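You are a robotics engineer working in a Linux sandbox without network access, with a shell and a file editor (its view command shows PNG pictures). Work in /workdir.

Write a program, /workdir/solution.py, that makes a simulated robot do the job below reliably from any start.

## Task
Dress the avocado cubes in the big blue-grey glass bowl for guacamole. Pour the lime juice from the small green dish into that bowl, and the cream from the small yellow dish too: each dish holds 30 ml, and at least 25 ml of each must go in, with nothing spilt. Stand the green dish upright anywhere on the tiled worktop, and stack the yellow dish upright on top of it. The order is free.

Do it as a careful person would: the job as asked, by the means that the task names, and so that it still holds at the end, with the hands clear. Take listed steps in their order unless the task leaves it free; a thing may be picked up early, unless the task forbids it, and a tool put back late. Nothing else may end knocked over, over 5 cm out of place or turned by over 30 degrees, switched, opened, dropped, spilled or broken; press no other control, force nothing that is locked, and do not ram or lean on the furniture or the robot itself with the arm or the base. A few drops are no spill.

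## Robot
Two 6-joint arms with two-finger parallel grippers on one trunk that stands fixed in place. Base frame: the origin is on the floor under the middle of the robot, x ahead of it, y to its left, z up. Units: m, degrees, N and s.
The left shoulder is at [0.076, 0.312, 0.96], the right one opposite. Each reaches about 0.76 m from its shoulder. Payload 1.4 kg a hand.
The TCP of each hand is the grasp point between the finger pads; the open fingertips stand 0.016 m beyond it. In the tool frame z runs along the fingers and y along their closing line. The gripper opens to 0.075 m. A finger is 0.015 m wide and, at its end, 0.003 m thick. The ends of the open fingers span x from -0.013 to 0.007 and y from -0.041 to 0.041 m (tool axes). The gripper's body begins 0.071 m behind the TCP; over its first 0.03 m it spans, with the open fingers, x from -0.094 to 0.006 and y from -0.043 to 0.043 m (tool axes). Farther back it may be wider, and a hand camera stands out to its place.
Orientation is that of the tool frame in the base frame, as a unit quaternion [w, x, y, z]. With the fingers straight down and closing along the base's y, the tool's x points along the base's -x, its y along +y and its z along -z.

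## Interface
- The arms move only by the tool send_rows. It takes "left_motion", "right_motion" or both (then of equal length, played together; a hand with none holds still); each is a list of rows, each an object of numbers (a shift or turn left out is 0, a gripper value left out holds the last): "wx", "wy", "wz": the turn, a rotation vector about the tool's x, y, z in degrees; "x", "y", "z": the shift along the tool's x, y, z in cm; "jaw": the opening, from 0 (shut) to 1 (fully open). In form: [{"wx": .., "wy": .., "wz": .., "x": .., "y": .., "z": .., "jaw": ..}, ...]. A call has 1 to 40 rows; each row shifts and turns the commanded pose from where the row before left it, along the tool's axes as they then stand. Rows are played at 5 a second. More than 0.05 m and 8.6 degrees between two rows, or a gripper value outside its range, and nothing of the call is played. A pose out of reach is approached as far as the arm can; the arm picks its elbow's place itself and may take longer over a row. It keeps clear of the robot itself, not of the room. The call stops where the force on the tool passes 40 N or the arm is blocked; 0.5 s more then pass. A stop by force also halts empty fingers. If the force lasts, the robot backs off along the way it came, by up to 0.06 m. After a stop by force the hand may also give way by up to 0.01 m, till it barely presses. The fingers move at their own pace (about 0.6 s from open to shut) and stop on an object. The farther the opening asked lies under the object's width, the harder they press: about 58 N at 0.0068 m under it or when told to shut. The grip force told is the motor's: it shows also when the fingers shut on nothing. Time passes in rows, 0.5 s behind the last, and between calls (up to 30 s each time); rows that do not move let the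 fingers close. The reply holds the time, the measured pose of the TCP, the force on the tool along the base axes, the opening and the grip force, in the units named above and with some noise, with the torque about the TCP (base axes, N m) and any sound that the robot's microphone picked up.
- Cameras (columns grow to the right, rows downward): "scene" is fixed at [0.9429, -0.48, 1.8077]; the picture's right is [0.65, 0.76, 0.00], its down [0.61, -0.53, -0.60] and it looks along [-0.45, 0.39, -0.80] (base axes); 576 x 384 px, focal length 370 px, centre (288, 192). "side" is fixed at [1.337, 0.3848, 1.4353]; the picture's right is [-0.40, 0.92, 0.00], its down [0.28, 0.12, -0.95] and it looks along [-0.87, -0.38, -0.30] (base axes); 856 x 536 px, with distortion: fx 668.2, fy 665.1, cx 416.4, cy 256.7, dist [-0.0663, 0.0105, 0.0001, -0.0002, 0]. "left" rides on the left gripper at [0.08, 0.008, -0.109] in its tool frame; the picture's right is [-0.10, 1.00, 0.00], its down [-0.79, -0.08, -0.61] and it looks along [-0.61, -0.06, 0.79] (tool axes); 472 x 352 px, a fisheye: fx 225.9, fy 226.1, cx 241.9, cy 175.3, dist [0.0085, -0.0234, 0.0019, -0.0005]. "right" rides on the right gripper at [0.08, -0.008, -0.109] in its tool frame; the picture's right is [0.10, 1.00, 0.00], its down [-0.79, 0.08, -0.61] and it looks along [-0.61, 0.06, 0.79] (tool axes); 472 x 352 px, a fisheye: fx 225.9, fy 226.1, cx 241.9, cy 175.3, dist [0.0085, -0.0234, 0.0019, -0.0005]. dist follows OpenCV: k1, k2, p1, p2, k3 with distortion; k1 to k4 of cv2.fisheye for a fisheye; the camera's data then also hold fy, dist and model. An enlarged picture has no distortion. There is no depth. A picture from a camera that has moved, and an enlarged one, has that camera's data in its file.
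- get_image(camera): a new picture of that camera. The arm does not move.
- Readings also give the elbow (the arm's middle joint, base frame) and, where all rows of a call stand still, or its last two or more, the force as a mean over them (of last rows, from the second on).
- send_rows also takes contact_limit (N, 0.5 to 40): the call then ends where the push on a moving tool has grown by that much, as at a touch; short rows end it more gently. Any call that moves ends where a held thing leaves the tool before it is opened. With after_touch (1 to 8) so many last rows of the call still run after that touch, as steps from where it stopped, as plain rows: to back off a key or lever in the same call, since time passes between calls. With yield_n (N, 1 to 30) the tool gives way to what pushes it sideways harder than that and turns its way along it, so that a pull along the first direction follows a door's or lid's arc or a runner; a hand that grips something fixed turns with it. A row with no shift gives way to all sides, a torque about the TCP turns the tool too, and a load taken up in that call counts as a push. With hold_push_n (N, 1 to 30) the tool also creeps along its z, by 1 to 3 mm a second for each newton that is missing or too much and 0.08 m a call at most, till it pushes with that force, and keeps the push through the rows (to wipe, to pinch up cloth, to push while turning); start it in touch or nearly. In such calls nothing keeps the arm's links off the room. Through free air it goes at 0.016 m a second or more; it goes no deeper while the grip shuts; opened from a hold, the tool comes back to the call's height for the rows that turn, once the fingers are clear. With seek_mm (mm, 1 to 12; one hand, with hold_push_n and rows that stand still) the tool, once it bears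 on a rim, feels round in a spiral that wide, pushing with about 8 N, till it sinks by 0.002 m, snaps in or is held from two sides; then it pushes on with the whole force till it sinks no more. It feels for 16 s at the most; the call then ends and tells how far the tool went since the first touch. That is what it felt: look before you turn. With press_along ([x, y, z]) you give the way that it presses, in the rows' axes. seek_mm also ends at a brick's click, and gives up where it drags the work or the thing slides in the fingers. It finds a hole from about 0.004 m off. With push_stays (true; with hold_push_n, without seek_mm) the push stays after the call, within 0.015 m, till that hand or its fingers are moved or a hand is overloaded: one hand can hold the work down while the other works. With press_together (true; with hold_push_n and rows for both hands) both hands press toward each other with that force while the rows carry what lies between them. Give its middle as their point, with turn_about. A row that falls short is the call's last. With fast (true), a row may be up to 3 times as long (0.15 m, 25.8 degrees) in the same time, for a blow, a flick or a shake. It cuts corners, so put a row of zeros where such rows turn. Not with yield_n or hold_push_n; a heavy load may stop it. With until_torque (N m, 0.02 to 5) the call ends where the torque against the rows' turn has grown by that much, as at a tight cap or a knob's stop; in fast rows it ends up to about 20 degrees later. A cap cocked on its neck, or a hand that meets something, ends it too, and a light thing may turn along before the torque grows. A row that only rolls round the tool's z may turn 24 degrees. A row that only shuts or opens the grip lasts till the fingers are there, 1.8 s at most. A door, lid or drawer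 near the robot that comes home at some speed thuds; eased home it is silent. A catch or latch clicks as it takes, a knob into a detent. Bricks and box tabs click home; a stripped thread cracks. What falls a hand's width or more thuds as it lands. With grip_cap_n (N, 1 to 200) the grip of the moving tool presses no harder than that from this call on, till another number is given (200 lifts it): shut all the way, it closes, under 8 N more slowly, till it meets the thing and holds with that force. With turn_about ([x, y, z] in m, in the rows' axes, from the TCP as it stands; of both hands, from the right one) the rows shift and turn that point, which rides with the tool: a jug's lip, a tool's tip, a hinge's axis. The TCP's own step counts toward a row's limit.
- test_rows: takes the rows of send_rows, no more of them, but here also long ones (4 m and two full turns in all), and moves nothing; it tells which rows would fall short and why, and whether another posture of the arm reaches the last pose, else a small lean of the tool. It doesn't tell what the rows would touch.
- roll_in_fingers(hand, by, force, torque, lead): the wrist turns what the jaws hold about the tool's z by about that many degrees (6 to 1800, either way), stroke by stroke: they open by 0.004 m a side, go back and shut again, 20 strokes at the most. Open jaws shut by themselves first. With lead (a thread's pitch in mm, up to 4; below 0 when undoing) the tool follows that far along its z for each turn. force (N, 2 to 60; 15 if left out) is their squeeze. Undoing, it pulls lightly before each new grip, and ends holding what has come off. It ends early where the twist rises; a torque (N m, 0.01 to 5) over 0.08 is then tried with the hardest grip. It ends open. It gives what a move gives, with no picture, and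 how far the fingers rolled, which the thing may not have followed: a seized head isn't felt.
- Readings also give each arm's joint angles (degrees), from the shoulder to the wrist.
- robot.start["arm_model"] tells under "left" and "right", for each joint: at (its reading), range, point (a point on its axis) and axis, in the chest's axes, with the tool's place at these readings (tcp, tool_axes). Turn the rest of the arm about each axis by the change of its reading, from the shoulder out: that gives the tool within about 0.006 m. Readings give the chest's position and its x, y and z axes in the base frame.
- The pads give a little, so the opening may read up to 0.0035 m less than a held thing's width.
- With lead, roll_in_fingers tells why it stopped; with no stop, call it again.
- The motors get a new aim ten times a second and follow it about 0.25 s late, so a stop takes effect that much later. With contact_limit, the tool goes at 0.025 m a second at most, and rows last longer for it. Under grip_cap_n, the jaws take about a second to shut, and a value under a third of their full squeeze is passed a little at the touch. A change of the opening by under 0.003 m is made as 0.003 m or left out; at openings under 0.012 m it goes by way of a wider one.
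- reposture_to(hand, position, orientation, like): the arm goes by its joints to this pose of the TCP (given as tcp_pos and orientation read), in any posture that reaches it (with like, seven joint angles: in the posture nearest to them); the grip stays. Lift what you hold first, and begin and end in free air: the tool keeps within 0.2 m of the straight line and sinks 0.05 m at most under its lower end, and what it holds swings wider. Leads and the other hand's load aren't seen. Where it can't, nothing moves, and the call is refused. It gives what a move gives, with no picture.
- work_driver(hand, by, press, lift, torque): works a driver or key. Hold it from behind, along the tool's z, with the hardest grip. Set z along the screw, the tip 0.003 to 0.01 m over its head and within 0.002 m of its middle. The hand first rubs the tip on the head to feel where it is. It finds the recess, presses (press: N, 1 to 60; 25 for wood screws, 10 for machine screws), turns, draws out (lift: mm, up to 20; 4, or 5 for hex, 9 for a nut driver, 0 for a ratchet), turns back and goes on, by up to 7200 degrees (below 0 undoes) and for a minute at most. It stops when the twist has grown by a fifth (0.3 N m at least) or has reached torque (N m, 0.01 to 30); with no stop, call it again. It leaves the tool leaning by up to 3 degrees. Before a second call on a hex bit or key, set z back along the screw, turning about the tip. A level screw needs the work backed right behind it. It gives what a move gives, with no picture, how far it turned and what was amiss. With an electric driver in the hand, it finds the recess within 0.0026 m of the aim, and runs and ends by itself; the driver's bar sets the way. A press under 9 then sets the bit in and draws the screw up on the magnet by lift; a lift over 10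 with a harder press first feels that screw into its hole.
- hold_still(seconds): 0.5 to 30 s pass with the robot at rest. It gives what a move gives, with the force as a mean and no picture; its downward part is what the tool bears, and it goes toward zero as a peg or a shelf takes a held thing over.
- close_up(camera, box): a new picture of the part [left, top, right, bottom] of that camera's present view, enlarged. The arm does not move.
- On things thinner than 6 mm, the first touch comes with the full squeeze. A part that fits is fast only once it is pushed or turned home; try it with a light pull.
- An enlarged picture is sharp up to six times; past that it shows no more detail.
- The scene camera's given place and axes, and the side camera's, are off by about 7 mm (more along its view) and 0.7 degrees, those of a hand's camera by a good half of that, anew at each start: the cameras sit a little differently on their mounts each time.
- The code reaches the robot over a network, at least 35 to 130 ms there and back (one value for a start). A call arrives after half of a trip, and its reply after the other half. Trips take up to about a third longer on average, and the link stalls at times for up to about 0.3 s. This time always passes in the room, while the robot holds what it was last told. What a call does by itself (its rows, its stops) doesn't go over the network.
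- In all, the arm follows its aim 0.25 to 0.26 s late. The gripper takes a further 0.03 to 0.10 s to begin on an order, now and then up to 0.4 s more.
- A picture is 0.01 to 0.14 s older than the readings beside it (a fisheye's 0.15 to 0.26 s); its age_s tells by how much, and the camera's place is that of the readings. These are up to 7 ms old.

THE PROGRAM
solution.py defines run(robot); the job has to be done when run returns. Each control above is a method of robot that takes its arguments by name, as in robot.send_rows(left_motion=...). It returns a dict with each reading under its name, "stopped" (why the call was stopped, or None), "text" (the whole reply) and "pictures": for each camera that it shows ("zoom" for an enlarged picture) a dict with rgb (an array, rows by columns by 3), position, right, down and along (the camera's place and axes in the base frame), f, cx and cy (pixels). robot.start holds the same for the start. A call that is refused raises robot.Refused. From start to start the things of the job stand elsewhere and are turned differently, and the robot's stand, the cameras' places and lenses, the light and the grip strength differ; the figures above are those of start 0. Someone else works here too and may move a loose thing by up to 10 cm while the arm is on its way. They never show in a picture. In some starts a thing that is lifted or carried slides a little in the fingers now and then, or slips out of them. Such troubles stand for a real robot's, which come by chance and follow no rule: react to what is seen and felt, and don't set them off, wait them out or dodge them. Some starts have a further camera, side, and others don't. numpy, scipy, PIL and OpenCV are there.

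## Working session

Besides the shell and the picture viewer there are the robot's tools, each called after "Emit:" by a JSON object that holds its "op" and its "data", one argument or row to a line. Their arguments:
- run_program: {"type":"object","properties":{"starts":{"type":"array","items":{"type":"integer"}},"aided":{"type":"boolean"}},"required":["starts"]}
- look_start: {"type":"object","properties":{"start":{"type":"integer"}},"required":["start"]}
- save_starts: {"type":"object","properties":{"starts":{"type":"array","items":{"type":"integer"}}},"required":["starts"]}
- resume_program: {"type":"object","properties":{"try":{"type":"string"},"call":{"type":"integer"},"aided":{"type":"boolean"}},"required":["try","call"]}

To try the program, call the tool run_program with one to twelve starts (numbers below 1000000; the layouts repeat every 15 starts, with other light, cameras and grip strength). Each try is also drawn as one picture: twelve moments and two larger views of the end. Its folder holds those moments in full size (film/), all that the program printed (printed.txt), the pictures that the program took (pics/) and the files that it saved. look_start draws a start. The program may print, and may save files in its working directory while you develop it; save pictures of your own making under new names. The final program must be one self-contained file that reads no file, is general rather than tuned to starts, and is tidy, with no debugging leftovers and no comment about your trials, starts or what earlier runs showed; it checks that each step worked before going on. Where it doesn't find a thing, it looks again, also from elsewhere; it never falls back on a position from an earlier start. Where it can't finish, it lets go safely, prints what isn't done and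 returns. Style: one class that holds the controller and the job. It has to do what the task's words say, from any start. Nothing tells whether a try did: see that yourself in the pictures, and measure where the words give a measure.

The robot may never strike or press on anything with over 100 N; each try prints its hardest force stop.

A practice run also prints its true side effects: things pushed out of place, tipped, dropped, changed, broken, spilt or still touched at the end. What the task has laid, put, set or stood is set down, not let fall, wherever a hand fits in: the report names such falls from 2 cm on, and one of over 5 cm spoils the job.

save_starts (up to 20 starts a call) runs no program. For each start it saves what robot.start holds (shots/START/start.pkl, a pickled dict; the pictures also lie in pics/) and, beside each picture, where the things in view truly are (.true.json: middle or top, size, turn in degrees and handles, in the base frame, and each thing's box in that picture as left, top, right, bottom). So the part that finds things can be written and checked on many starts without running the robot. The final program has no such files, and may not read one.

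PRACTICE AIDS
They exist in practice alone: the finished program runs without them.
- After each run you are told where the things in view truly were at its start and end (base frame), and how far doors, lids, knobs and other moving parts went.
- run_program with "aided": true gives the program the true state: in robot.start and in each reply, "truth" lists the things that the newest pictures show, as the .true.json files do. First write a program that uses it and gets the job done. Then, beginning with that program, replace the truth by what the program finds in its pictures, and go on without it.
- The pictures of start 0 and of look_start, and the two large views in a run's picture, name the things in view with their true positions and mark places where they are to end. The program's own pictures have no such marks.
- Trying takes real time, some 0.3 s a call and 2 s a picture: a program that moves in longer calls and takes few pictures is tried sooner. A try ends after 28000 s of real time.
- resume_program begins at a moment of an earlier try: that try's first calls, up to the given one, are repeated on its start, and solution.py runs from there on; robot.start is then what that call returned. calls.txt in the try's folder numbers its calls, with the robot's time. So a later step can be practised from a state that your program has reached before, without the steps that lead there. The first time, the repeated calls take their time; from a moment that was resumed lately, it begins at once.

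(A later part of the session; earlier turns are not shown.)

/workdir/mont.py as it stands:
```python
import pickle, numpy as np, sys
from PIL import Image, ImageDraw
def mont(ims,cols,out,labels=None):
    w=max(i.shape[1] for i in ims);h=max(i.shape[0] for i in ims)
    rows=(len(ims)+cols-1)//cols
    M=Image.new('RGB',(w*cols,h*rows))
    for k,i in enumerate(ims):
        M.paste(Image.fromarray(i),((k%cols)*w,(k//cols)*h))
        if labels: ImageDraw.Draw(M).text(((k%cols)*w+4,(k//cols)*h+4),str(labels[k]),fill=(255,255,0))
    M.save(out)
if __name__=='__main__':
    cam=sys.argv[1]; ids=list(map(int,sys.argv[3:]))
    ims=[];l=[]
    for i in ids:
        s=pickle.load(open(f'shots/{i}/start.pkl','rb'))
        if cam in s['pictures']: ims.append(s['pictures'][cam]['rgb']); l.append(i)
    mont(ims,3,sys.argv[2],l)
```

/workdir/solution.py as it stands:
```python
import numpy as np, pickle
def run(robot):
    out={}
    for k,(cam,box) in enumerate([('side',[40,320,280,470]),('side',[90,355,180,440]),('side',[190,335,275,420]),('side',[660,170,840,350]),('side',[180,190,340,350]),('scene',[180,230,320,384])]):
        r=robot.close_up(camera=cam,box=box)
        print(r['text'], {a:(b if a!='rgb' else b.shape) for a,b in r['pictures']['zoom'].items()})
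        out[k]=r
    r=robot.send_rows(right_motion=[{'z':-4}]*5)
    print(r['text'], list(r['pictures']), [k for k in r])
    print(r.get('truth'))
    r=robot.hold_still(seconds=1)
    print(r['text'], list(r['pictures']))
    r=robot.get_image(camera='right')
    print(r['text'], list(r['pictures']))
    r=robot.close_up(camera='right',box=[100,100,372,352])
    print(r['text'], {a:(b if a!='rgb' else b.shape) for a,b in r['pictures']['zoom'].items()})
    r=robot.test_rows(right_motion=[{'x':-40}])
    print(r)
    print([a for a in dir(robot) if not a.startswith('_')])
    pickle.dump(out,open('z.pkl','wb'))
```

Emit:
{"op": "run_program", "data": {
  "starts": [0],
  "aided": true
}}

```text
start 0: the program ran to its end; ended at 4 s after 11 calls; force stops 0; side effects: none; picture: runs/002_start0/film.png
truly, at the start (base frame, m): dish of lime juice middle [0.581, -0.25, 0.933], turned -173.0 degrees; blue glass mixing bowl middle [0.543, -0.031, 0.964], turned 90.0 degrees; tiled worktop top [0.88, -0.23, 0.91], turned 90.0 degrees; dish of chopped cilantro middle [0.691, -0.345, 0.933], turned -95.0 degrees; scored avocado cube middle [0.42, 0.396, 0.955], turned 12.0 degrees; scored avocado cube middle [0.421, 0.366, 0.956], turned 12.0 degrees; scored avocado cube middle [0.443, 0.401, 0.953], turned 12.0 degrees; steel tablespoon middle [0.395, -0.047, 0.918], turned -84.0 degrees; part-spooned avocado half middle [0.443, 0.387, 0.954], turned 12.0 degrees; scored avocado cube middle [0.459, 0.448, 0.952], turned -5.0 degrees; scored avocado cube middle [0.442, 0.369, 0.955], turned 12.0 degrees; scored avocado cube middle [0.411, 0.328, 0.954], turned 2.0 degrees; scored avocado cube middle [0.462, 0.47, 0.95], turned -5.0 degrees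; avocado cube middle [0.53, -0.085, 0.923], turned 87.0 degrees; scored avocado cube middle [0.407, 0.297, 0.955], turned 2.0 degrees; avocado cube middle [0.493, -0.062, 0.928], turned 97.0 degrees
truly, at the end (base frame, m): dish of lime juice middle [0.581, -0.25, 0.933], turned -173.0 degrees; blue glass mixing bowl middle [0.543, -0.031, 0.964], turned 90.0 degrees; tiled worktop top [0.88, -0.23, 0.91], turned 90.0 degrees; dish of chopped cilantro middle [0.691, -0.345, 0.933], turned -95.0 degrees; scored avocado cube middle [0.42, 0.396, 0.955], turned 12.0 degrees; scored avocado cube middle [0.421, 0.366, 0.956], turned 12.0 degrees; scored avocado cube middle [0.443, 0.401, 0.953], turned 12.0 degrees; part-spooned avocado half middle [0.443, 0.387, 0.954], turned 12.0 degrees; scored avocado cube middle [0.459, 0.448, 0.952], turned -5.0 degrees; scored avocado cube middle [0.442, 0.369, 0.955], turned 12.0 degrees; scored avocado cube middle [0.411, 0.328, 0.954], turned 2.0 degrees; scored avocado cube middle [0.462, 0.47, 0.95], turned -5.0 degrees; steel tablespoon middle [0.395, -0.047, 0.918], turned -84.0 degrees; scored avocado cube middle [0.407, 0.297, 0.955], turned 2.0 degrees; scored avocado cube middle [0.481, 0.445, 0.952], turned -5.0 degrees; scored avocado cube middle [0.437, 0.328, 0.952], turned 2.0 degrees
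shoulder); short by 0.396 m and 0.0 degrees; no clear posture reaches the last pose from here)', 'truth': [{'name': 'dish of lime juice', 'centre': [0.581, -0.25, 0.933], 'size': [0.09, 0.088, 0.046], 'yaw': -173.0, 'tilt': 0, 'foot_top_z': [0.91, 0.956]}, {'name': 'blue glass mixing bowl', 'centre': [0.543, -0.031, 0.964], 'size': [0.241, 0.241, 0.108], 'yaw': 90.0, 'tilt': 0, 'foot_top_z': [0.91, 1.018]}, {'name': 'tiled worktop', 'top': [0.88, -0.23, 0.91], 'size': [1.88, 0.58], 'yaw': 90.0}, {'name': 'dish of chopped cilantro', 'centre': [0.691, -0.345, 0.933], 'size': [0.09, 0.088, 0.046], 'yaw': -95.0, 'tilt': 0, 'foot_top_z': [0.91, 0.956]}, {'name': 'scored avocado cube', 'centre': [0.42, 0.396, 0.955], 'size': [0.034, 0.035, 0.032], 'yaw': 12.0, 'tilt': 3, 'foot_top_z': [0.938, 0.973]}, {'name': 'scored avocado cube', 'centre': [0.421, 0.366, 0.956], 'size': [0.025, 0.028, 0.034], 'yaw': 12.0, 'tilt': 3, 'foot_top_z': [0.938, 0.974]}, {'name': 'scored avocado cube', 'centre': [0.443, 0.401, 0.953], 'size': [0.034, 0.035, 0.03], 'yaw': 12.0, 'tilt': 3, 'foot_top_z': [0.937, 0.969]}, {'name': 'part-spooned avocado half', 'centre': [0.443, 0.387, 0.954], 'size': [0.082, 0.069, 0.038], 'yaw': 12.0, 'tilt': 3, 'foot_top_z': [0.932, 0.975]}, {'name': 'scored avocado cube', 'centre': [0.459, 0.448, 0.952], 'size': [0.021, 0.027, 0.025], 'yaw': -5.0, 'tilt': 0, 'foot_top_z': [0.94, 0.965]}, {'name': 'scored avocado cube', 'centre': [0.442, 0.369, 0.955], 'size': [0.034, 0.03, 0.034], 'yaw': 12.0, 'tilt': 3, 'foot_top_z': [0.937, 0.973]}, {'name': 'scored avocado cube', 'centre': [0.411, 0.328, 0.954], 'size': [0.037, 0.033, 0.031], 'yaw': 2.0, 'tilt': 0, 'foot_top_z': [0.938, 0.969]}, {'name': 'scored avocado cube', 'centre': [0.462, 0.47, 0.95], 'size': [0.019, 0.023,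 0.022], 'yaw': -5.0, 'tilt': 0, 'foot_top_z': [0.94, 0.961]}, {'name': 'steel tablespoon', 'centre': [0.395, -0.047, 0.918], 'size': [0.185, 0.039, 0.016], 'yaw': -84.0, 'tilt': 0, 'foot_top_z': [0.91, 0.926]}, {'name': 'scored avocado cube', 'centre': [0.407, 0.297, 0.955], 'size': [0.027, 0.03, 0.032], 'yaw': 2.0, 'tilt': 0, 'foot_top_z': [0.938, 0.971]}, {'name': 'scored avocado cube', 'centre': [0.481, 0.445, 0.952], 'size': [0.022, 0.026, 0.027], 'yaw': -5.0, 'tilt': 0, 'foot_top_z': [0.938, 0.965]}, {'name': 'scored avocado cube', 'centre': [0.437, 0.328, 0.952], 'size': [0.035, 0.033, 0.028], 'yaw': 2.0, 'tilt': 0, 'foot_top_z': [0.938, 0.966]}], 'pictures': {}}
['Refused', 'start']
```

```bash
cd /workdir; ls -R runs/002_start0; cut -c1-600 runs/002_start0/printed.txt | grep -v -E "^left_|^chest" | head -90; cat runs/002_start0/calls.txt
```

```text
runs/002_start0:
calls.txt
film
film.png
pics
printed.txt
solution.py
z.pkl

runs/002_start0/film:
00_0s.png
01_0s.png
02_0s.png
03_0s.png
04_0s.png
05_0s.png
06_4s.png
07_4s.png
08_4s.png
09_4s.png
10_4s.png
11_4s.png

runs/002_start0/pics:
000_left.json
000_left.png
000_right.json
000_right.png
000_scene.json
000_scene.png
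000_side.json
000_side.png
001_zoom.json
001_zoom.png
002_zoom.json
002_zoom.png
003_zoom.json
003_zoom.png
004_zoom.json
004_zoom.png
005_zoom.json
005_zoom.png
006_zoom.json
006_zoom.png
009_right.json
009_right.png
010_zoom.json
010_zoom.png
3.42 times; it has an f, cx and cy of its own {'position': array([1.337 , 0.3848, 1.4353]), 'right': array([-0.3993,  0.9168,  0.    ]), 'down': array([ 0.2771,  0.1207, -0.9532]), 'along': array([-0.8739, -0.3806, -0.3023]), 'f': 2288.1, 'cx': 1324.3, 'cy': -218.1, 'age_s': 0.025, 'rgb': (537, 856, 3)}
6.08 times; it has an f, cx and cy of its own {'position': array([1.337 , 0.3848, 1.4353]), 'right': array([-0.3993,  0.9168,  0.    ]), 'down': array([ 0.2771,  0.1207, -0.9532]), 'along': array([-0.8739, -0.3806, -0.3023]), 'f': 4062.7, 'cx': 2165.9, 'cy': -606.3, 'age_s': 0.052, 'rgb': (537, 856, 3)}
6.17 times; it has an f, cx and cy of its own {'position': array([1.337 , 0.3848, 1.4353]), 'right': array([-0.3993,  0.9168,  0.    ]), 'down': array([ 0.2771,  0.1207, -0.9532]), 'along': array([-0.8739, -0.3806, -0.3023]), 'f': 4124.1, 'cx': 1572.6, 'cy': -487.6, 'age_s': 0.055, 'rgb': (537, 856, 3)}
2.89 times; it has an f, cx and cy of its own {'position': array([1.337 , 0.3848, 1.4353]), 'right': array([-0.3993,  0.9168,  0.    ]), 'down': array([ 0.2771,  0.1207, -0.9532]), 'along': array([-0.8739, -0.3806, -0.3023]), 'f': 1928.2, 'cx': -496.9, 'cy': 258.4, 'age_s': 0.049, 'rgb': (537, 856, 3)}
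3.31 times; it has an f, cx and cy of its own {'position': array([1.337 , 0.3848, 1.4353]), 'right': array([-0.3993,  0.9168,  0.    ]), 'down': array([ 0.2771,  0.1207, -0.9532]), 'along': array([-0.8739, -0.3806, -0.3023]), 'f': 2209.9, 'cx': 948.8, 'cy': 223.5, 'age_s': 0.052, 'rgb': (537, 856, 3)}
2.49 times; it has an f, cx and cy of its own {'position': array([ 0.9429, -0.48  ,  1.8077]), 'right': array([0.6548, 0.7558, 0.    ]), 'down': array([ 0.607 , -0.5259, -0.5958]), 'along': array([-0.4503,  0.3902, -0.8031]), 'f': 921.3, 'cx': 382.8, 'cy': -94.8, 'age_s': 0.053, 'rgb': (384, 576, 3)}
time: 1.8
right_tcp_pos: [0.3957, -0.3019, 1.0098]
right_orientation: [0.002, 0.0, 1.0, 0.003]
right_force: [-2.8, 0.5, -2.0]
right_torque: [0.01, -0.01, -0.04]
right_width: 0.075
right_grip_force: 0.1
right_joint angles: [-0.4, 25.1, 0.0, 66.9, 87.8, 89.7, -0.4]
right_elbow: [0.192, -0.301, 1.1991]
right hand out of reach, approached as far as the arm can: row 4 (row 4: joint 4 at its end (1 is at the shoulder); short by 0.034 m and 0.0 degrees)
right joints allow a turn about the tool's z of: [120.0, -120.0]
[{'name': 'dish of lime juice', 'centre': [0.581, -0.25, 0.933], 'size': [0.09, 0.088, 0.046], 'yaw': -173.0, 'tilt': 0, 'foot_top_z': [0.91, 0.956]}, {'name': 'blue glass mixing bowl', 'centre': [0.543, -0.031, 0.964], 'size': [0.241, 0.241, 0.108], 'yaw': 90.0, 'tilt': 0, 'foot_top_z': [0.91, 1.018]}, {'name': 'tiled worktop', 'top': [0.88, -0.23, 0.91], 'size': [1.88, 0.58], 'yaw': 90.0}, {'name': 'dish of chopped cilantro', 'centre': [0.691, -0.345, 0.933], 'size': [0.09, 0.088, 0.046], 'yaw': -95.0, 'tilt': 0, 'foot_top_z': [0.91, 0.956]}, {'name': 'scored avocado cube', 'centre': [0.42, 
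time: 3.3
right_tcp_pos: [0.3958, -0.3019, 1.0098]
right_orientation: [0.002, 0.0, 1.0, 0.003]
right_force: [-1.9, 0.3, -1.9]
right_mean force: [-2.37, 0.17, -2.01]
right_torque: [-0.01, -0.01, -0.02]
right_width: 0.075
right_grip_force: 0.1
right_joint angles: [-0.4, 25.1, 0.0, 66.9, 87.8, 89.7, -0.4]
right_elbow: [0.192, -0.301, 1.1991]
taken ['right']
1.10 times; it has an f, cx and cy of its own {'position': array([ 0.3146, -0.3102,  1.1203]), 'right': array([-0.0968,  0.9953,  0.0028]), 'down': array([0.7857, 0.0747, 0.6141]), 'along': array([ 0.611 ,  0.0616, -0.7892]), 'f': 247.8, 'cx': 251.3, 'cy': 129.6, 'age_s': 0.244, 'rgb': (472, 472, 3)}
{'stopped': None, 'text': 'right hand would fall short: row 1 (row 1: joint 4 at its end (1 is at the shoulder); short by 0.396 m and 0.0 degrees; no clear posture reaches the last pose from here)', 'right hand would fall short': 'row 1 (row 1: joint 4 at its end (1 is at the shoulder); short by 0.396 m and 0.0 degrees; no clear posture reaches the last pose from here)', 'truth': [{'name': 'dish of lime juice', 'centre': [0.581, -0.25, 0.933], 'size': [0.09, 0.088, 0.046], 'yaw': -173.0, 'tilt': 0, 'foot_top_z': [0.91, 0.956]}, {'name': 'blue glass mixing bowl', 'centre': [0.543, -0.031, 0.964
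['Refused', 'start']
1 0.1 s close_up
2 0.1 s close_up
3 0.2 s close_up
4 0.3 s close_up
5 0.3 s close_up
6 0.4 s close_up
7 1.8 s send_rows
8 3.3 s hold_still
9 3.4 s get_image
10 3.4 s close_up
11 3.5 s test_rows
```

```bash
cd /workdir; cat > m.py <<'E'
import sys, numpy as np
from PIL import Image
from mont import mont
# usage: m.py out cols scale files...
out,cols,sc=sys.argv[1],int(sys.argv[2]),float(sys.argv[3])
ims=[]
for f in sys.argv[4:]:
    im=Image.open(f).convert('RGB')
    if sc!=1: im=im.resize((int(im.width*sc),int(im.height*sc)),Image.LANCZOS)
    ims.append(np.array(im))
mont(ims,cols,out,[f.split('/')[-1] for f in sys.argv[4:]])
E
python3 m.py view/a.png 2 1 runs/002_start0/pics/00[2-5]_zoom.png
```

```text
(no output)
```

View /workdir/view/a.png

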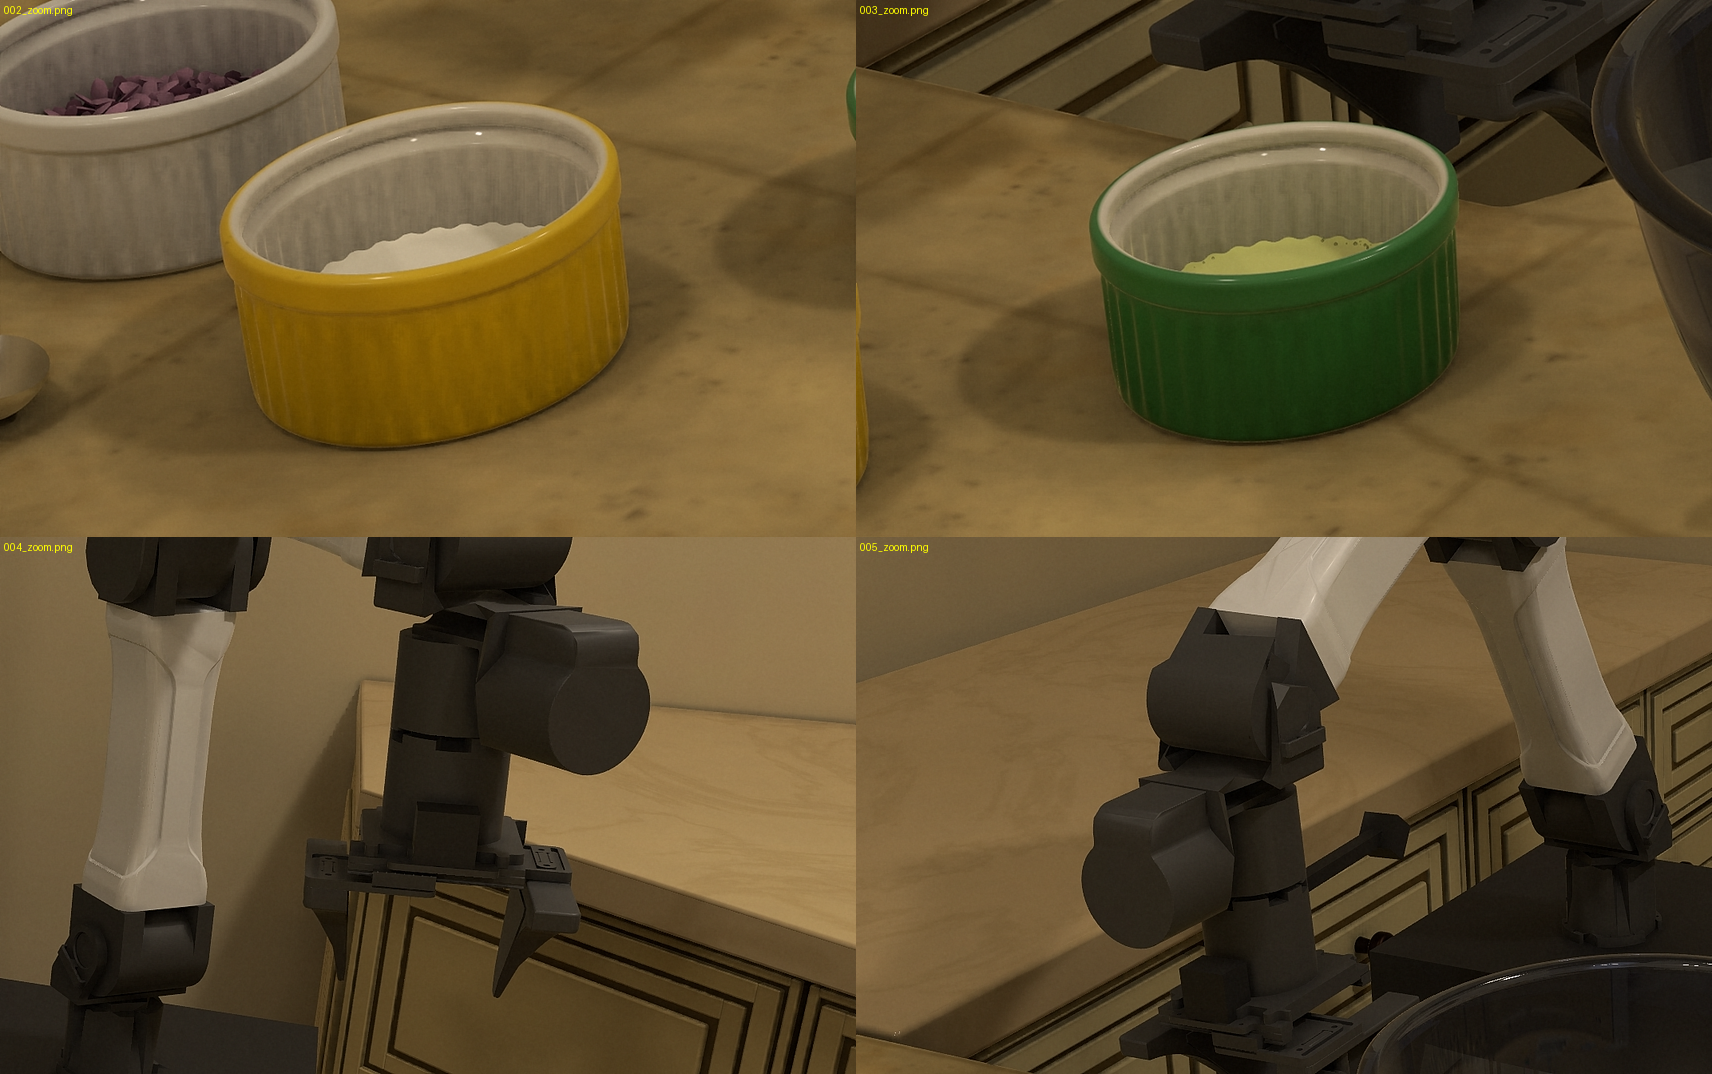

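```bash
cd /workdir; cat > kin.py <<'E'
import numpy as np, pickle
from scipy.spatial.transform import Rotation as Rot
def rv(v): return Rot.from_rotvec(v).as_matrix()
def rod(a,t):
    K=np.array([[0,-a[2],a[1]],[a[2],0,-a[0]],[-a[1],a[0],0]])
    return np.eye(3)+np.sin(t)*K+(1-np.cos(t))*K@K
class Arm:
    def __init__(s,start,side='right'):
        m=start['arm_model'][side]; idx=[0,1,3,4,5,6]
        c=np.array(start['chest position'])
        s.at=np.radians(np.array(m['at'])[idx]); s.rng=np.radians(np.array(m['range'])[idx])
        s.pt=np.array(m['point'])[idx]+c; s.ax=np.array(m['axis'])[idx]; s.ax/=np.linalg.norm(s.ax,axis=1)[:,None]
        s.tcp=np.array(m['tcp'])+c; s.R0=Rot.from_matrix(np.array(m['tool_axes']).T).as_matrix()
    def fk(s,q,full=False):
        R=np.eye(3);t=np.zeros(3);P=[];A=[]
        for i in range(6):
            p=R@s.pt[i]+t;a=R@s.ax[i];P.append(p);A.append(a)
            Q=rod(a,q[i]-s.at[i]); R=Q@R; t=Q@(t-p)+p
        if full: return R@s.tcp+t,R@s.R0,np.array(P),np.array(A)
        return R@s.tcp+t,R@s.R0
    def ik(s,p,R,q=None,it=60):
        q=np.radians([0,50,90,20,90,0.]) if q is None else q.copy()
        for k in range(it):
            pp,RR,P,A=s.fk(q,True)
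            e=np.r_[p-pp,0.2*Rot.from_matrix(R@RR.T).as_rotvec()]
            if np.linalg.norm(e)<1e-4: return q,True
            J=np.vstack([np.cross(A,pp-P).T,0.2*A.T])
            dq=J.T@np.linalg.solve(J@J.T+1e-5*np.eye(6),e)
            dq*=min(1,0.4/np.abs(dq).max())
            q=np.clip(q+dq,s.rng[:,0],s.rng[:,1])
        return q,False
def tool(az,lean):
    "fingers down, closing along y; leaned forward by lean, then turned about z by az (degrees)"
    return rv([0,0,np.radians(az)])@rv([0,-np.radians(lean),0])@np.diag([-1.,1,-1])
if __name__=='__main__':
    st=pickle.load(open('shots/0/start.pkl','rb'));a=Arm(st)
    print(np.degrees(a.at))
    for q in [[0,90,90,0,90,0],[0,90,175,0,90,0],[0,90,2,0,90,0],[0,90,11,0,90,0]]:
        p,R,P,A=a.fk(np.radians(q),True);print(q,p.round(3),R[:,2].round(2),P[2].round(3),P[3].round(3))
    for dish in [(0.6,-0.23),(0.665,-0.222),(0.69,-0.345),(0.736,-0.353),(0.712,-0.441),(0.78,-0.35)]:
      print(dish)
      for side in (1,-1):
        out=[]
        for az in range(-150,151,15):
            ok_l=[]
            for lean in range(-60,75,5):
                R=tool(az,lean)
                p=np.array([*dish,0.945])+side*0.042*R[:,1]
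                q,ok=a.ik(p,R,it=30)
                if ok: ok_l.append(lean)
            if ok_l: out.append(f'{az}:{ok_l[0]}..{ok_l[-1]}')
        print('  side',side,' '.join(out))
E
python3 kin.py
```

```text
[-0.16 26.73 93.34 59.74 89.72 -0.26]
[0, 90, 90, 0, 90, 0] [ 0.36  -0.3    0.475] [ 0.  0. -1.] [ 0.344 -0.3    0.96 ] [ 0.404 -0.3    0.715]
[0, 90, 175, 0, 90, 0] [-0.138 -0.3    0.902] [-1.    0.   -0.09] [ 0.344 -0.3    0.96 ] [ 0.105 -0.3    0.879]
[0, 90, 2, 0, 90, 0] [ 0.83  -0.3    0.959] [ 1.    0.   -0.03] [ 0.344 -0.3    0.96 ] [ 0.591 -0.3    1.012]
[0, 90, 11, 0, 90, 0] [ 0.824 -0.3    0.883] [ 0.98  0.   -0.19] [ 0.344 -0.3    0.96 ] [ 0.596 -0.3    0.972]
(0.6, -0.23)
  side 1 -120:-40..-30 -45:50..70 -30:40..70 -15:30..70 0:30..70 15:25..70 30:25..70 45:25..70 60:25..70 75:30..70 120:-60..-10
  side -1 -105:-60..-10 -60:30..70 -45:25..70 -30:25..70 -15:25..70 0:25..70 15:30..70 30:30..70 45:40..70 60:50..70 135:-40..-30
(0.665, -0.222)
  side 1 -45:70..70 -30:55..70 -15:50..70 0:45..70 15:40..70 30:40..70 45:40..70 60:45..70 75:65..70
  side -1 -105:-60..-50 -60:65..70 -45:45..70 -30:40..70 -15:40..70 0:40..70 15:45..70 30:50..70 45:55..70
(0.69, -0.345)
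  side 1 -45:65..70 -30:55..70 -15:50..70 0:45..70 15:45..70 30:45..70 45:50..70 60:65..70
  side -1 -120:-60..-55 -60:55..70 -45:45..70 -30:45..70 -15:45..70 0:45..70 15:50..70 30:60..70
(0.736, -0.353)
  side 1 -30:70..70 -15:60..70 0:55..70 15:55..70 30:55..70 45:65..70
  side -1 -60:70..70 -45:60..70 -30:55..70 -15:55..70 0:60..70 15:65..70
(0.712, -0.441)
  side 1 -45:70..70 -30:60..70 -15:55..70 0:50..70 15:55..70 30:55..70 45:70..70
  side -1 -60:60..70 -45:55..70 -30:50..70 -15:55..70 0:60..70 15:65..70
(0.78, -0.35)
  side 1 0:65..70 15:65..70 30:70..70
  side -1 -30:65..70 -15:65..70 0:70..70
```

```bash
cd /workdir; cat > lib0.py <<'E'
import numpy as np, pickle
from scipy.spatial.transform import Rotation as Rot
def rv(v): return Rot.from_rotvec(v).as_matrix()
def tool(az,lean):
    return rv([0,0,np.radians(az)])@rv([0,-np.radians(lean),0])@np.diag([-1.,1,-1])
def pose(r):
    w,x,y,z=r['right_orientation']
    return np.array(r['right_tcp_pos']),Rot.from_quat([x,y,z,w]).as_matrix()
class M:
    def __init__(s,robot):
        s.robot=robot; s.r=robot.start; s.p,s.R=pose(s.r)
    def go(s,p,R,step=0.03,ang=6,jaw=None,tail=0,**kw):
        p=np.array(p,float)
        w=Rot.from_matrix(s.R.T@R).as_rotvec()
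        n=max(1,int(np.ceil(max(np.linalg.norm(p-s.p)/step,np.degrees(np.linalg.norm(w))/ang))))
        return s.path([(s.p+(p-s.p)*k/n,s.R@rv(w*k/n)) for k in range(1,n+1)]+[(p,R)]*tail,jaw,**kw)
    def path(s,poses,jaw=None,**kw):
        rows=[]
        for p,R in poses:
            d=s.R.T@(p-s.p)*100; w=np.degrees(Rot.from_matrix(s.R.T@R).as_rotvec())
            row=dict(zip(['x','y','z','wx','wy','wz'],map(float,[*d,*w])))
            if jaw is not None: row['jaw']=jaw
            rows.append(row); s.p,s.R=p,R
        for i in range(0,len(rows),40):
            s.r=s.robot.send_rows(right_motion=rows[i:i+40],**kw)
        s.show()
        return s.r
    def show(s):
        p,R=pose(s.r);r=s.r
        print('t',r['time'],'p',p,'err',((p-s.p)*1000).round(1),np.degrees(Rot.from_matrix(R@s.R.T).as_rotvec()).round(1),'q',r['right_joint angles'],'F',r['right_force'],'w',r['right_width'],r['right_grip_force'],r['stopped'] or '',
              [l for l in r['text'].split('\n') if not l.startswith(('left_','right_','time','chest','right joints allow'))] or '')
    def zoom(s,cam,p,half):
        c=s.robot.start['pictures'][cam]
        d=np.array(p)-c['position'];z=d@c['along'];x=d@c['right']/z;y=d@c['down']/z
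        k=1
        if 'dist' in c: r2=x*x+y*y;k=1+c['dist'][0]*r2+c['dist'][1]*r2*r2
        u=c['cx']+c['f']*x*k;v=c['cy']+c['f']*y*k;h=half*c['f']/z
        H,W=c['rgb'].shape[:2]
        return s.robot.close_up(camera=cam,box=[int(max(0,u-h*1.5)),int(max(0,v-h)),int(min(W,u+h*1.5)),int(min(H,v+h))])
E
cat lib0.py > solution.py; cat >> solution.py <<'E'
def run(robot):
    m=M(robot); log=[]
    m.go(m.p+[0,0,0.11],m.R)
    m.go([0.5,-0.3,1.12],tool(0,55))
    for i in range(3): m.go(m.p,m.R)
    for i in range(3): m.go(m.p+[0,0,0.002],m.R)
    for i in range(3): m.go(m.p-[0,0,0.002],m.R)
    for az,lean,roll,jaw,p in [(-40,90,0,1,[0.62,-0.4,1.2]),(-40,90,0,0,[0.62,-0.4,1.2]),(-40,90,90,1,[0.62,-0.4,1.2]),(-40,90,90,0.3,[0.62,-0.4,1.2]),(23,90,0,1,[0.66,-0.1,1.2]),(-40,90,-90,0.3,[0.62,-0.4,1.2])]:
        m.go(p,tool(az,lean)@rv([0,0,np.radians(roll)]),jaw=jaw,tail=5)
        r=m.zoom('side',m.p-0.07*m.R[:,2],0.11); log.append((m.r,r))
        r=robot.get_image(camera='right'); log.append((m.r,r))
    pickle.dump(log,open('z.pkl','wb'))
E
```

```text
(no output)
```

Emit:
{"op": "run_program", "data": {
  "starts": [0]
}}

```text
start 0: the program ran to its end; ended at 35 s after 29 calls; force stops 0; side effects: none; picture: runs/003_start0/film.png
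truly, at the start (base frame, m): dish of lime juice middle [0.581, -0.25, 0.933], turned -173.0 degrees; blue glass mixing bowl middle [0.543, -0.031, 0.964], turned 90.0 degrees; tiled worktop top [0.88, -0.23, 0.91], turned 90.0 degrees; dish of chopped cilantro middle [0.691, -0.345, 0.933], turned -95.0 degrees; scored avocado cube middle [0.42, 0.396, 0.955], turned 12.0 degrees; scored avocado cube middle [0.421, 0.366, 0.956], turned 12.0 degrees; scored avocado cube middle [0.443, 0.401, 0.953], turned 12.0 degrees; steel tablespoon middle [0.395, -0.047, 0.918], turned -84.0 degrees; part-spooned avocado half middle [0.443, 0.387, 0.954], turned 12.0 degrees; scored avocado cube middle [0.459, 0.448, 0.952], turned -5.0 degrees; scored avocado cube middle [0.442, 0.369, 0.955], turned 12.0 degrees; scored avocado cube middle [0.411, 0.328, 0.954], turned 2.0 degrees; scored avocado cube middle [0.462, 0.47, 0.95], turned -5.0 degrees; avocado cube middle [0.53, -0.085, 0.923], turned 87.0 degrees; scored avocado cube middle [0.407, 0.297, 0.955], turned 2.0 degrees; avocado cube middle [0.493, -0.062, 0.928], turned 97.0 degrees
truly, at the end (base frame, m): dish of lime juice middle [0.581, -0.25, 0.933], turned -173.0 degrees; blue glass mixing bowl middle [0.543, -0.031, 0.964], turned 90.0 degrees; tiled worktop top [0.88, -0.23, 0.91], turned 90.0 degrees; dish of chopped cilantro middle [0.691, -0.345, 0.933], turned -95.0 degrees; scored avocado cube middle [0.42, 0.396, 0.955], turned 12.0 degrees; scored avocado cube middle [0.421, 0.366, 0.956], turned 12.0 degrees; scored avocado cube middle [0.443, 0.401, 0.953], turned 12.0 degrees; part-spooned avocado half middle [0.443, 0.387, 0.954], turned 12.0 degrees; scored avocado cube middle [0.459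, 0.448, 0.952], turned -5.0 degrees; scored avocado cube middle [0.442, 0.369, 0.955], turned 12.0 degrees; scored avocado cube middle [0.411, 0.328, 0.954], turned 2.0 degrees; scored avocado cube middle [0.462, 0.47, 0.95], turned -5.0 degrees; scored avocado cube middle [0.407, 0.297, 0.955], turned 2.0 degrees; scored avocado cube middle [0.481, 0.445, 0.952], turned -5.0 degrees; scored avocado cube middle [0.437, 0.328, 0.952], turned 2.0 degrees; small avocado half middle [0.482, 0.459, 0.95], turned -5.0 degrees
-0.8 -2.8] [-0.   0.5  0. ] q [-0.3, 24.9, 0.0, 71.4, 83.8, 89.7, -0.3] F [0.1, 0.4, -2.3] w 0.075 0.1  
t 4.0 p [ 0.4999 -0.3017  1.1174] err [-0.1 -1.7 -2.6] [-0.3  1.  -0.3] q [-0.1, 1.9, 0.0, 85.6, 38.4, 90.2, -0.1] F [1.4, 0.0, 0.7] w 0.075 0.1  
t 4.7 p [ 0.4999 -0.3017  1.1174] err [-0.1 -1.7 -2.6] [-0.3  1.  -0.3] q [-0.1, 1.9, 0.0, 85.6, 38.4, 90.2, -0.1] F [2.1, -0.9, 2.1] w 0.075 0.0  
t 5.5 p [ 0.4999 -0.3017  1.1174] err [-0.1 -1.7 -2.6] [-0.3  1.  -0.3] q [-0.1, 1.9, 0.0, 85.7, 38.4, 90.2, -0.1] F [2.2, -0.9, 0.8] w 0.075 0.0  
t 6.2 p [ 0.4999 -0.3016  1.1174] err [-0.1 -1.6 -2.6] [-0.3  1.  -0.3] q [-0.1, 1.9, 0.0, 85.7, 38.4, 90.2, -0.1] F [2.1, -1.1, 2.0] w 0.075 0.0  
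t 7.0 p [ 0.4999 -0.3015  1.1174] err [-0.1 -1.5 -4.6] [-0.3  1.  -0.3] q [-0.1, 1.9, 0.0, 85.6, 38.4, 90.3, -0.1] F [-0.1, -0.1, -2.5] w 0.075 0.1  
t 7.8 p [ 0.5002 -0.3016  1.1191] err [ 0.2 -1.6 -4.9] [-0.3  0.8 -0.3] q [-0.1, 1.9, 0.0, 85.4, 38.4, 90.2, -0.1] F [-1.4, -0.1, -2.7] w 0.075 0.0  
t 8.5 p [ 0.5005 -0.3015  1.1231] err [ 0.5 -1.5 -2.9] [-0.3  0.4 -0.3] q [-0.1, 2.0, 0.0, 84.7, 38.7, 90.3, -0.1] F [-3.2, -0.8, -3.1] w 0.075 0.2  
t 9.3 p [ 0.5005 -0.3016  1.1239] err [ 0.5 -1.6 -0.1] [-0.3  0.3 -0.3] q [-0.1, 1.9, 0.0, 84.6, 38.8, 90.2, -0.1] F [2.4, -0.3, 2.4] w 0.075 0.1  
t 10.1 p [ 0.5006 -0.3017  1.1237] err [ 0.6 -1.7  1.7] [-0.3  0.3 -0.3] q [-0.1, 1.9, 0.0, 84.6, 38.8, 90.2, -0.1] F [1.5, -0.1, 2.1] w 0.075 0.2  
t 10.8 p [ 0.5004 -0.3014  1.119 ] err [ 0.4 -1.4 -1. ] [-0.2  0.6 -0.1] q [-0.1, 1.8, 0.0, 85.7, 38.1, 90.1, -0.2] F [6.8, -0.9, 5.4] w 0.075 0.1  
t 14.2 p [ 0.6165 -0.4001  1.1998] err [-3.5 -0.1 -0.2] [-0. -0. -0.] q [0.9, 18.8, 0.0, 77.3, -6.1, 130.9, 0.0] F [-5.3, -1.3, -1.1] w 0.075 0.0  
t 16.4 p [ 0.6166 -0.4     1.2   ] err [-3.4  0.   0. ] [-0.  -0.   0.2] q [0.9, 18.8, 0.0, 77.2, -6.1, 130.9, 0.0] F [-5.2, -0.4, -2.9] w 0.0 41.4  
t 22.0 p [ 0.6229 -0.3982  1.1938] err [ 2.9  1.8 -6.2] [-0.3  0.8  0.1] q [-3.6, 13.6, 0.0, 94.8, -17.9, 126.2, 89.6] F [4.2, -0.2, 1.4] w 0.0745 0.0  
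t 24.3 p [ 0.6228 -0.3983  1.1938] err [ 2.8  1.7 -6.2] [-0.3  0.8  0.1] q [-3.6, 13.6, 0.0, 94.8, -17.8, 126.2, 89.6] F [3.9, 0.7, 0.0] w 0.0225 0.1  
t 29.6 p [ 0.6579 -0.1018  1.2045] err [-2.1 -1.8  4.5] [ 0.4 -0.3 -0.3] q [16.8, 27.8, 0.0, 63.8, -2.2, 84.2, 0.3] F [-4.9, -2.2, -4.0] w 0.0745 0.1  
t 34.9 p [ 0.619  -0.3977  1.2057] err [-1.   2.3  5.7] [ 0.3 -0.9  0.4] q [5.2, 25.8, 0.0, 76.6, -13.1, 134.9, -89.6] F [-1.5, 0.6, 1.1] w 0.0223 0.1
```

```bash
cd /workdir; python3 - <<'E'
import pickle, numpy as np, cv2
from mont import mont
from lib0 import *
log=pickle.load(open('runs/003_start0/z.pkl','rb'))
ims=[]
for st,r in log[0::2]:
    c=r['pictures']['zoom'];im=c['rgb'].copy();p,R=pose(st)
    im=(255*(im/255.)**0.6).astype(np.uint8)
    def pr(X):
        d=p+R@X-c['position'];return (int(c['cx']+c['f']*(d@c['right'])/(d@c['along'])),int(c['cy']+c['f']*(d@c['down'])/(d@c['along'])))
    for k,col in enumerate([(255,0,0),(0,255,0),(0,0,255)]):
        cv2.line(im,pr(np.zeros(3)),pr(np.eye(3)[k]*0.03),col,1)
    cv2.circle(im,pr(np.array([0.08,-0.008,-0.109])),3,(255,255,0))
    ims.append(im)
mont([ims[i] for i in (0,1,2,4)],2,'view/a.png')
mont([r['pictures']['right']['rgb'] for st,r in log[1::2]][:3],3,'view/b.png')
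E
```

```text
(no output)
```

View /workdir/view/a.png

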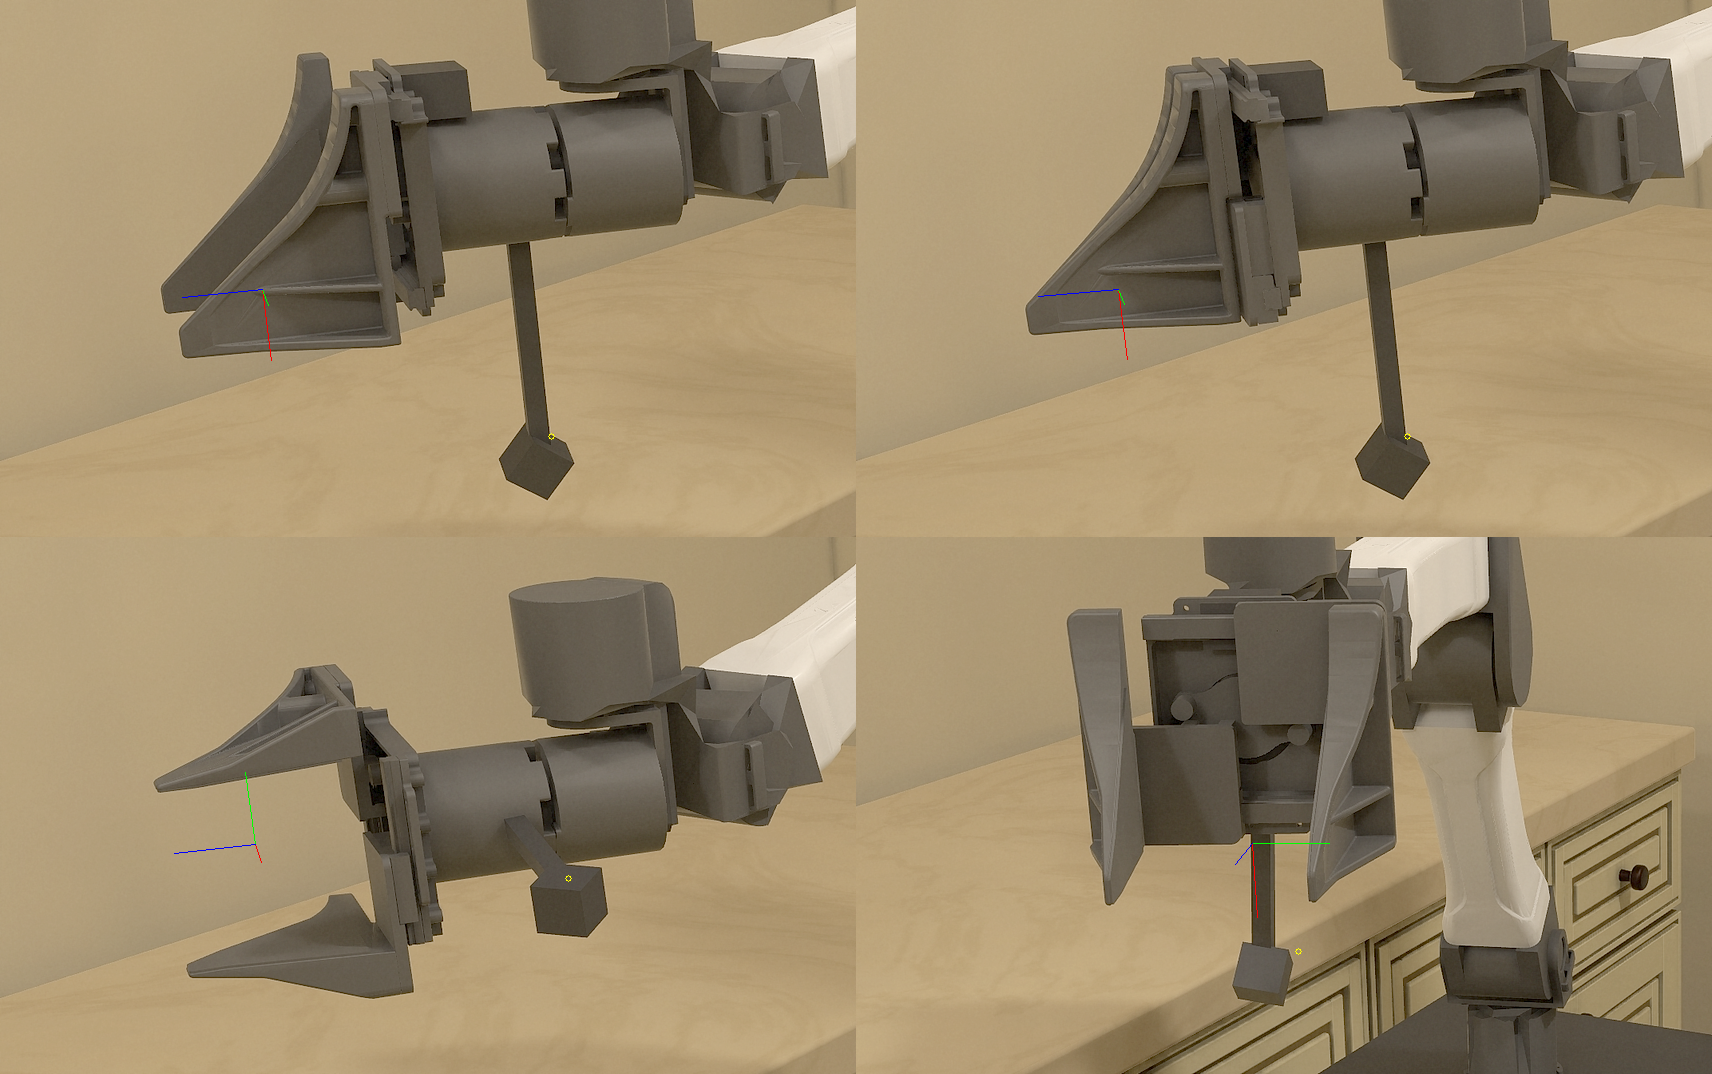

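View /workdir/view/b.png

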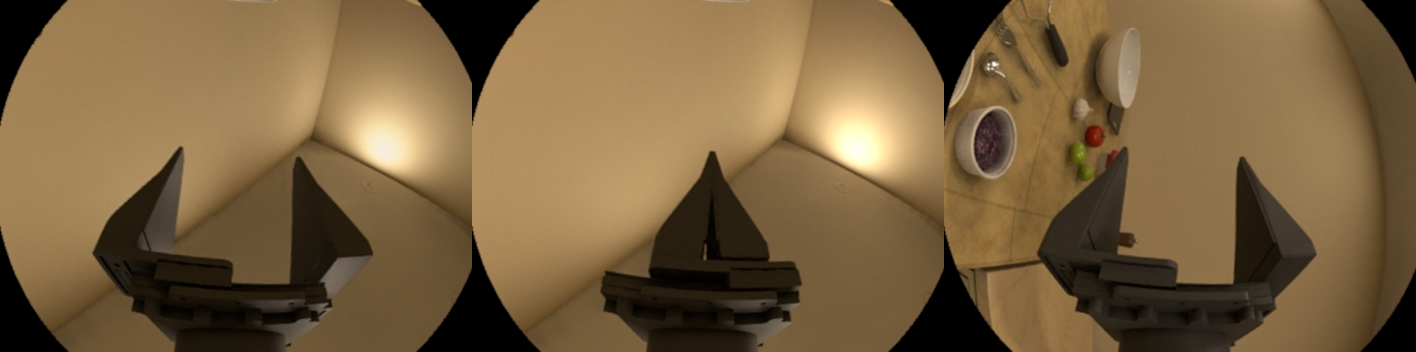

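```bash
cd /workdir; cat > ex2.py <<'E'
from kin import *
st=pickle.load(open('shots/0/start.pkl','rb'));a=Arm(st)
for bowl in [(0.543,-0.031),(0.543,0.019),(0.493,-0.181),(0.64,0.0)]:
  for lean in (45,55):
    for side in (1,-1):
        out=[]
        for az in range(-60,91,15):
            R0=tool(az,lean); t=rv([0,0,np.radians(az)])[:,0]; q=None; best=None;mm=0
            for th in range(0,141,10):
                Q=rv(t*np.radians(th)*side)
                d=-side*R0[:,1]
                lip=np.array([*bowl,np.interp(th,[0,55],[1.09,1.035])])-0.02*d
                p=lip+Q@(-0.085*d+[0,0,-0.008])
                q,ok=a.ik(p,Q@R0,q,it=40)
                if not ok: break
                best=th; 
                if th==110: q110=np.degrees(q).round().astype(int)
            if best is not None: out.append(f'{az}:{best}'+(f'{q110[2:]}' if best>=110 else ''))
        print(bowl,lean,side,' '.join(out))
E
python3 ex2.py
```

```text
(0.543, -0.031) 45 1 45:90 60:20 75:10 90:0
(0.543, -0.031) 45 -1 -30:0 -15:10 0:20 15:90
(0.543, -0.031) 55 1 15:110[109 -60  59 114] 30:100 45:100 60:90 75:30 90:10
(0.543, -0.031) 55 -1 -30:10 -15:30 0:90 15:100 30:100 45:110[ 111  -60  119 -113]
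(0.543, 0.019) 45 1 60:0 75:0 90:0
(0.543, 0.019) 45 -1 -15:0 0:0 15:0
(0.543, 0.019) 55 1 30:110[ 94 -57  47 117] 45:100 60:90 75:20 90:10
(0.543, 0.019) 55 -1 -30:0 -15:20 0:40 15:100 30:100
(0.493, -0.181) 45 1 -15:110[139 -73  64 112] 0:100 15:100 30:90 45:70 60:30 75:10
(0.493, -0.181) 45 -1 -45:10 -30:30 -15:60 0:90 15:100 30:100 45:110[ 139  -73  117 -112]
(0.493, -0.181) 55 1 -15:110[142 -67  77 109] 0:110[136 -69  56 114] 15:100 30:100 45:90 60:50 75:20
(0.493, -0.181) 55 -1 -45:20 -30:50 -15:90 0:100 15:100 30:110[ 136  -69  125 -115] 45:110[ 142  -67  104 -109]
(0.64, 0.0) 45 1 
(0.64, 0.0) 45 -1 
(0.64, 0.0) 55 1 
(0.64, 0.0) 55 -1 
```

```bash
cd /workdir; cat > exp1.py <<'E'
def thing(r,name):
    for t in r['truth']:
        if name in t['name']: return t
def rep(m,name):
    t=thing(m.r,name); p,R=pose(m.r)
    if t: print('    ',{k:v for k,v in t.items() if k not in('size','box','name')},'in tool',(R.T@(np.array(t['centre'])-p)*1000).round(1))
def run(robot):
    m=M(robot)
    g=np.array(thing(robot.start,'lime')['centre']); b=np.array(thing(robot.start,'bowl')['centre'])
    m.go(m.p+[0,0,0.11],m.R)
    az,lean,side=15,52,-1
    R=tool(az,lean); t=rv([0,0,np.radians(az)])[:,0]
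    m.go([0.45,-0.3,1.07],R)
    p=np.array([g[0],g[1],0.948])+side*0.040*R[:,1]+0.005*t
    m.go(p+[0,0,0.07],R,jaw=0.45,tail=2)
    robot.get_image(camera='right')
    m.go(p,R,step=0.012,tail=2)
    e=p-pose(m.r)[0]
    m.go(m.p+e,R,tail=2); rep(m,'lime')
    robot.get_image(camera='right'); m.zoom('side',g,0.07)
    m.go(m.p,R,jaw=0,tail=4); rep(m,'lime')
    robot.get_image(camera='right'); m.zoom('side',g,0.07)
    m.go(m.p+[0,0,0.11],R,step=0.012,tail=2); rep(m,'lime')
    robot.get_image(camera='right'); m.zoom('side',g+[0,0,0.11],0.07)
    az=20; R0=tool(az,lean); t=rv([0,0,np.radians(az)])[:,0]; d=-side*R0[:,1]
    def pp(th):
        Q=rv(t*np.radians(th)*side)
        lip=np.array([b[0],b[1],np.interp(th,[0,55],[1.09,1.04])])-0.04*d-0.02*t
        return lip+Q@(-0.084*d+[0,0,-0.008]),Q@R0
    m.go(*pp(0),step=0.015,tail=1); rep(m,'lime')
    for th0,th1 in [(0,45),(45,60),(60,75),(75,90),(90,105)]:
        m.path([pp(th) for th in np.arange(th0+3,th1+1,3)]); rep(m,'lime')
        m.zoom('side',b+[0,-0.03,0.08],0.13); robot.get_image(camera='right')
    m.path([pp(th) for th in np.arange(100,-1,-5)]); rep(m,'lime')
    m.zoom('scene',b+[0,-0.03,0.08],0.13)
    m.go(p+[0,0,0.11],R,step=0.02)
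    m.go(p+[0,0,0.012],R,step=0.015); rep(m,'lime')
    for k in range(7):
        m.go(m.p-[0,0,0.003],R,tail=2); rep(m,'lime')
    m.go(m.p,R,jaw=0.45,tail=4); rep(m,'lime')
    m.go(p+[0,0,0.08],R,step=0.015); rep(m,'lime')
    m.zoom('scene',g,0.07)
E
cat lib0.py exp1.py > solution.py
```

```text
(no output)
```

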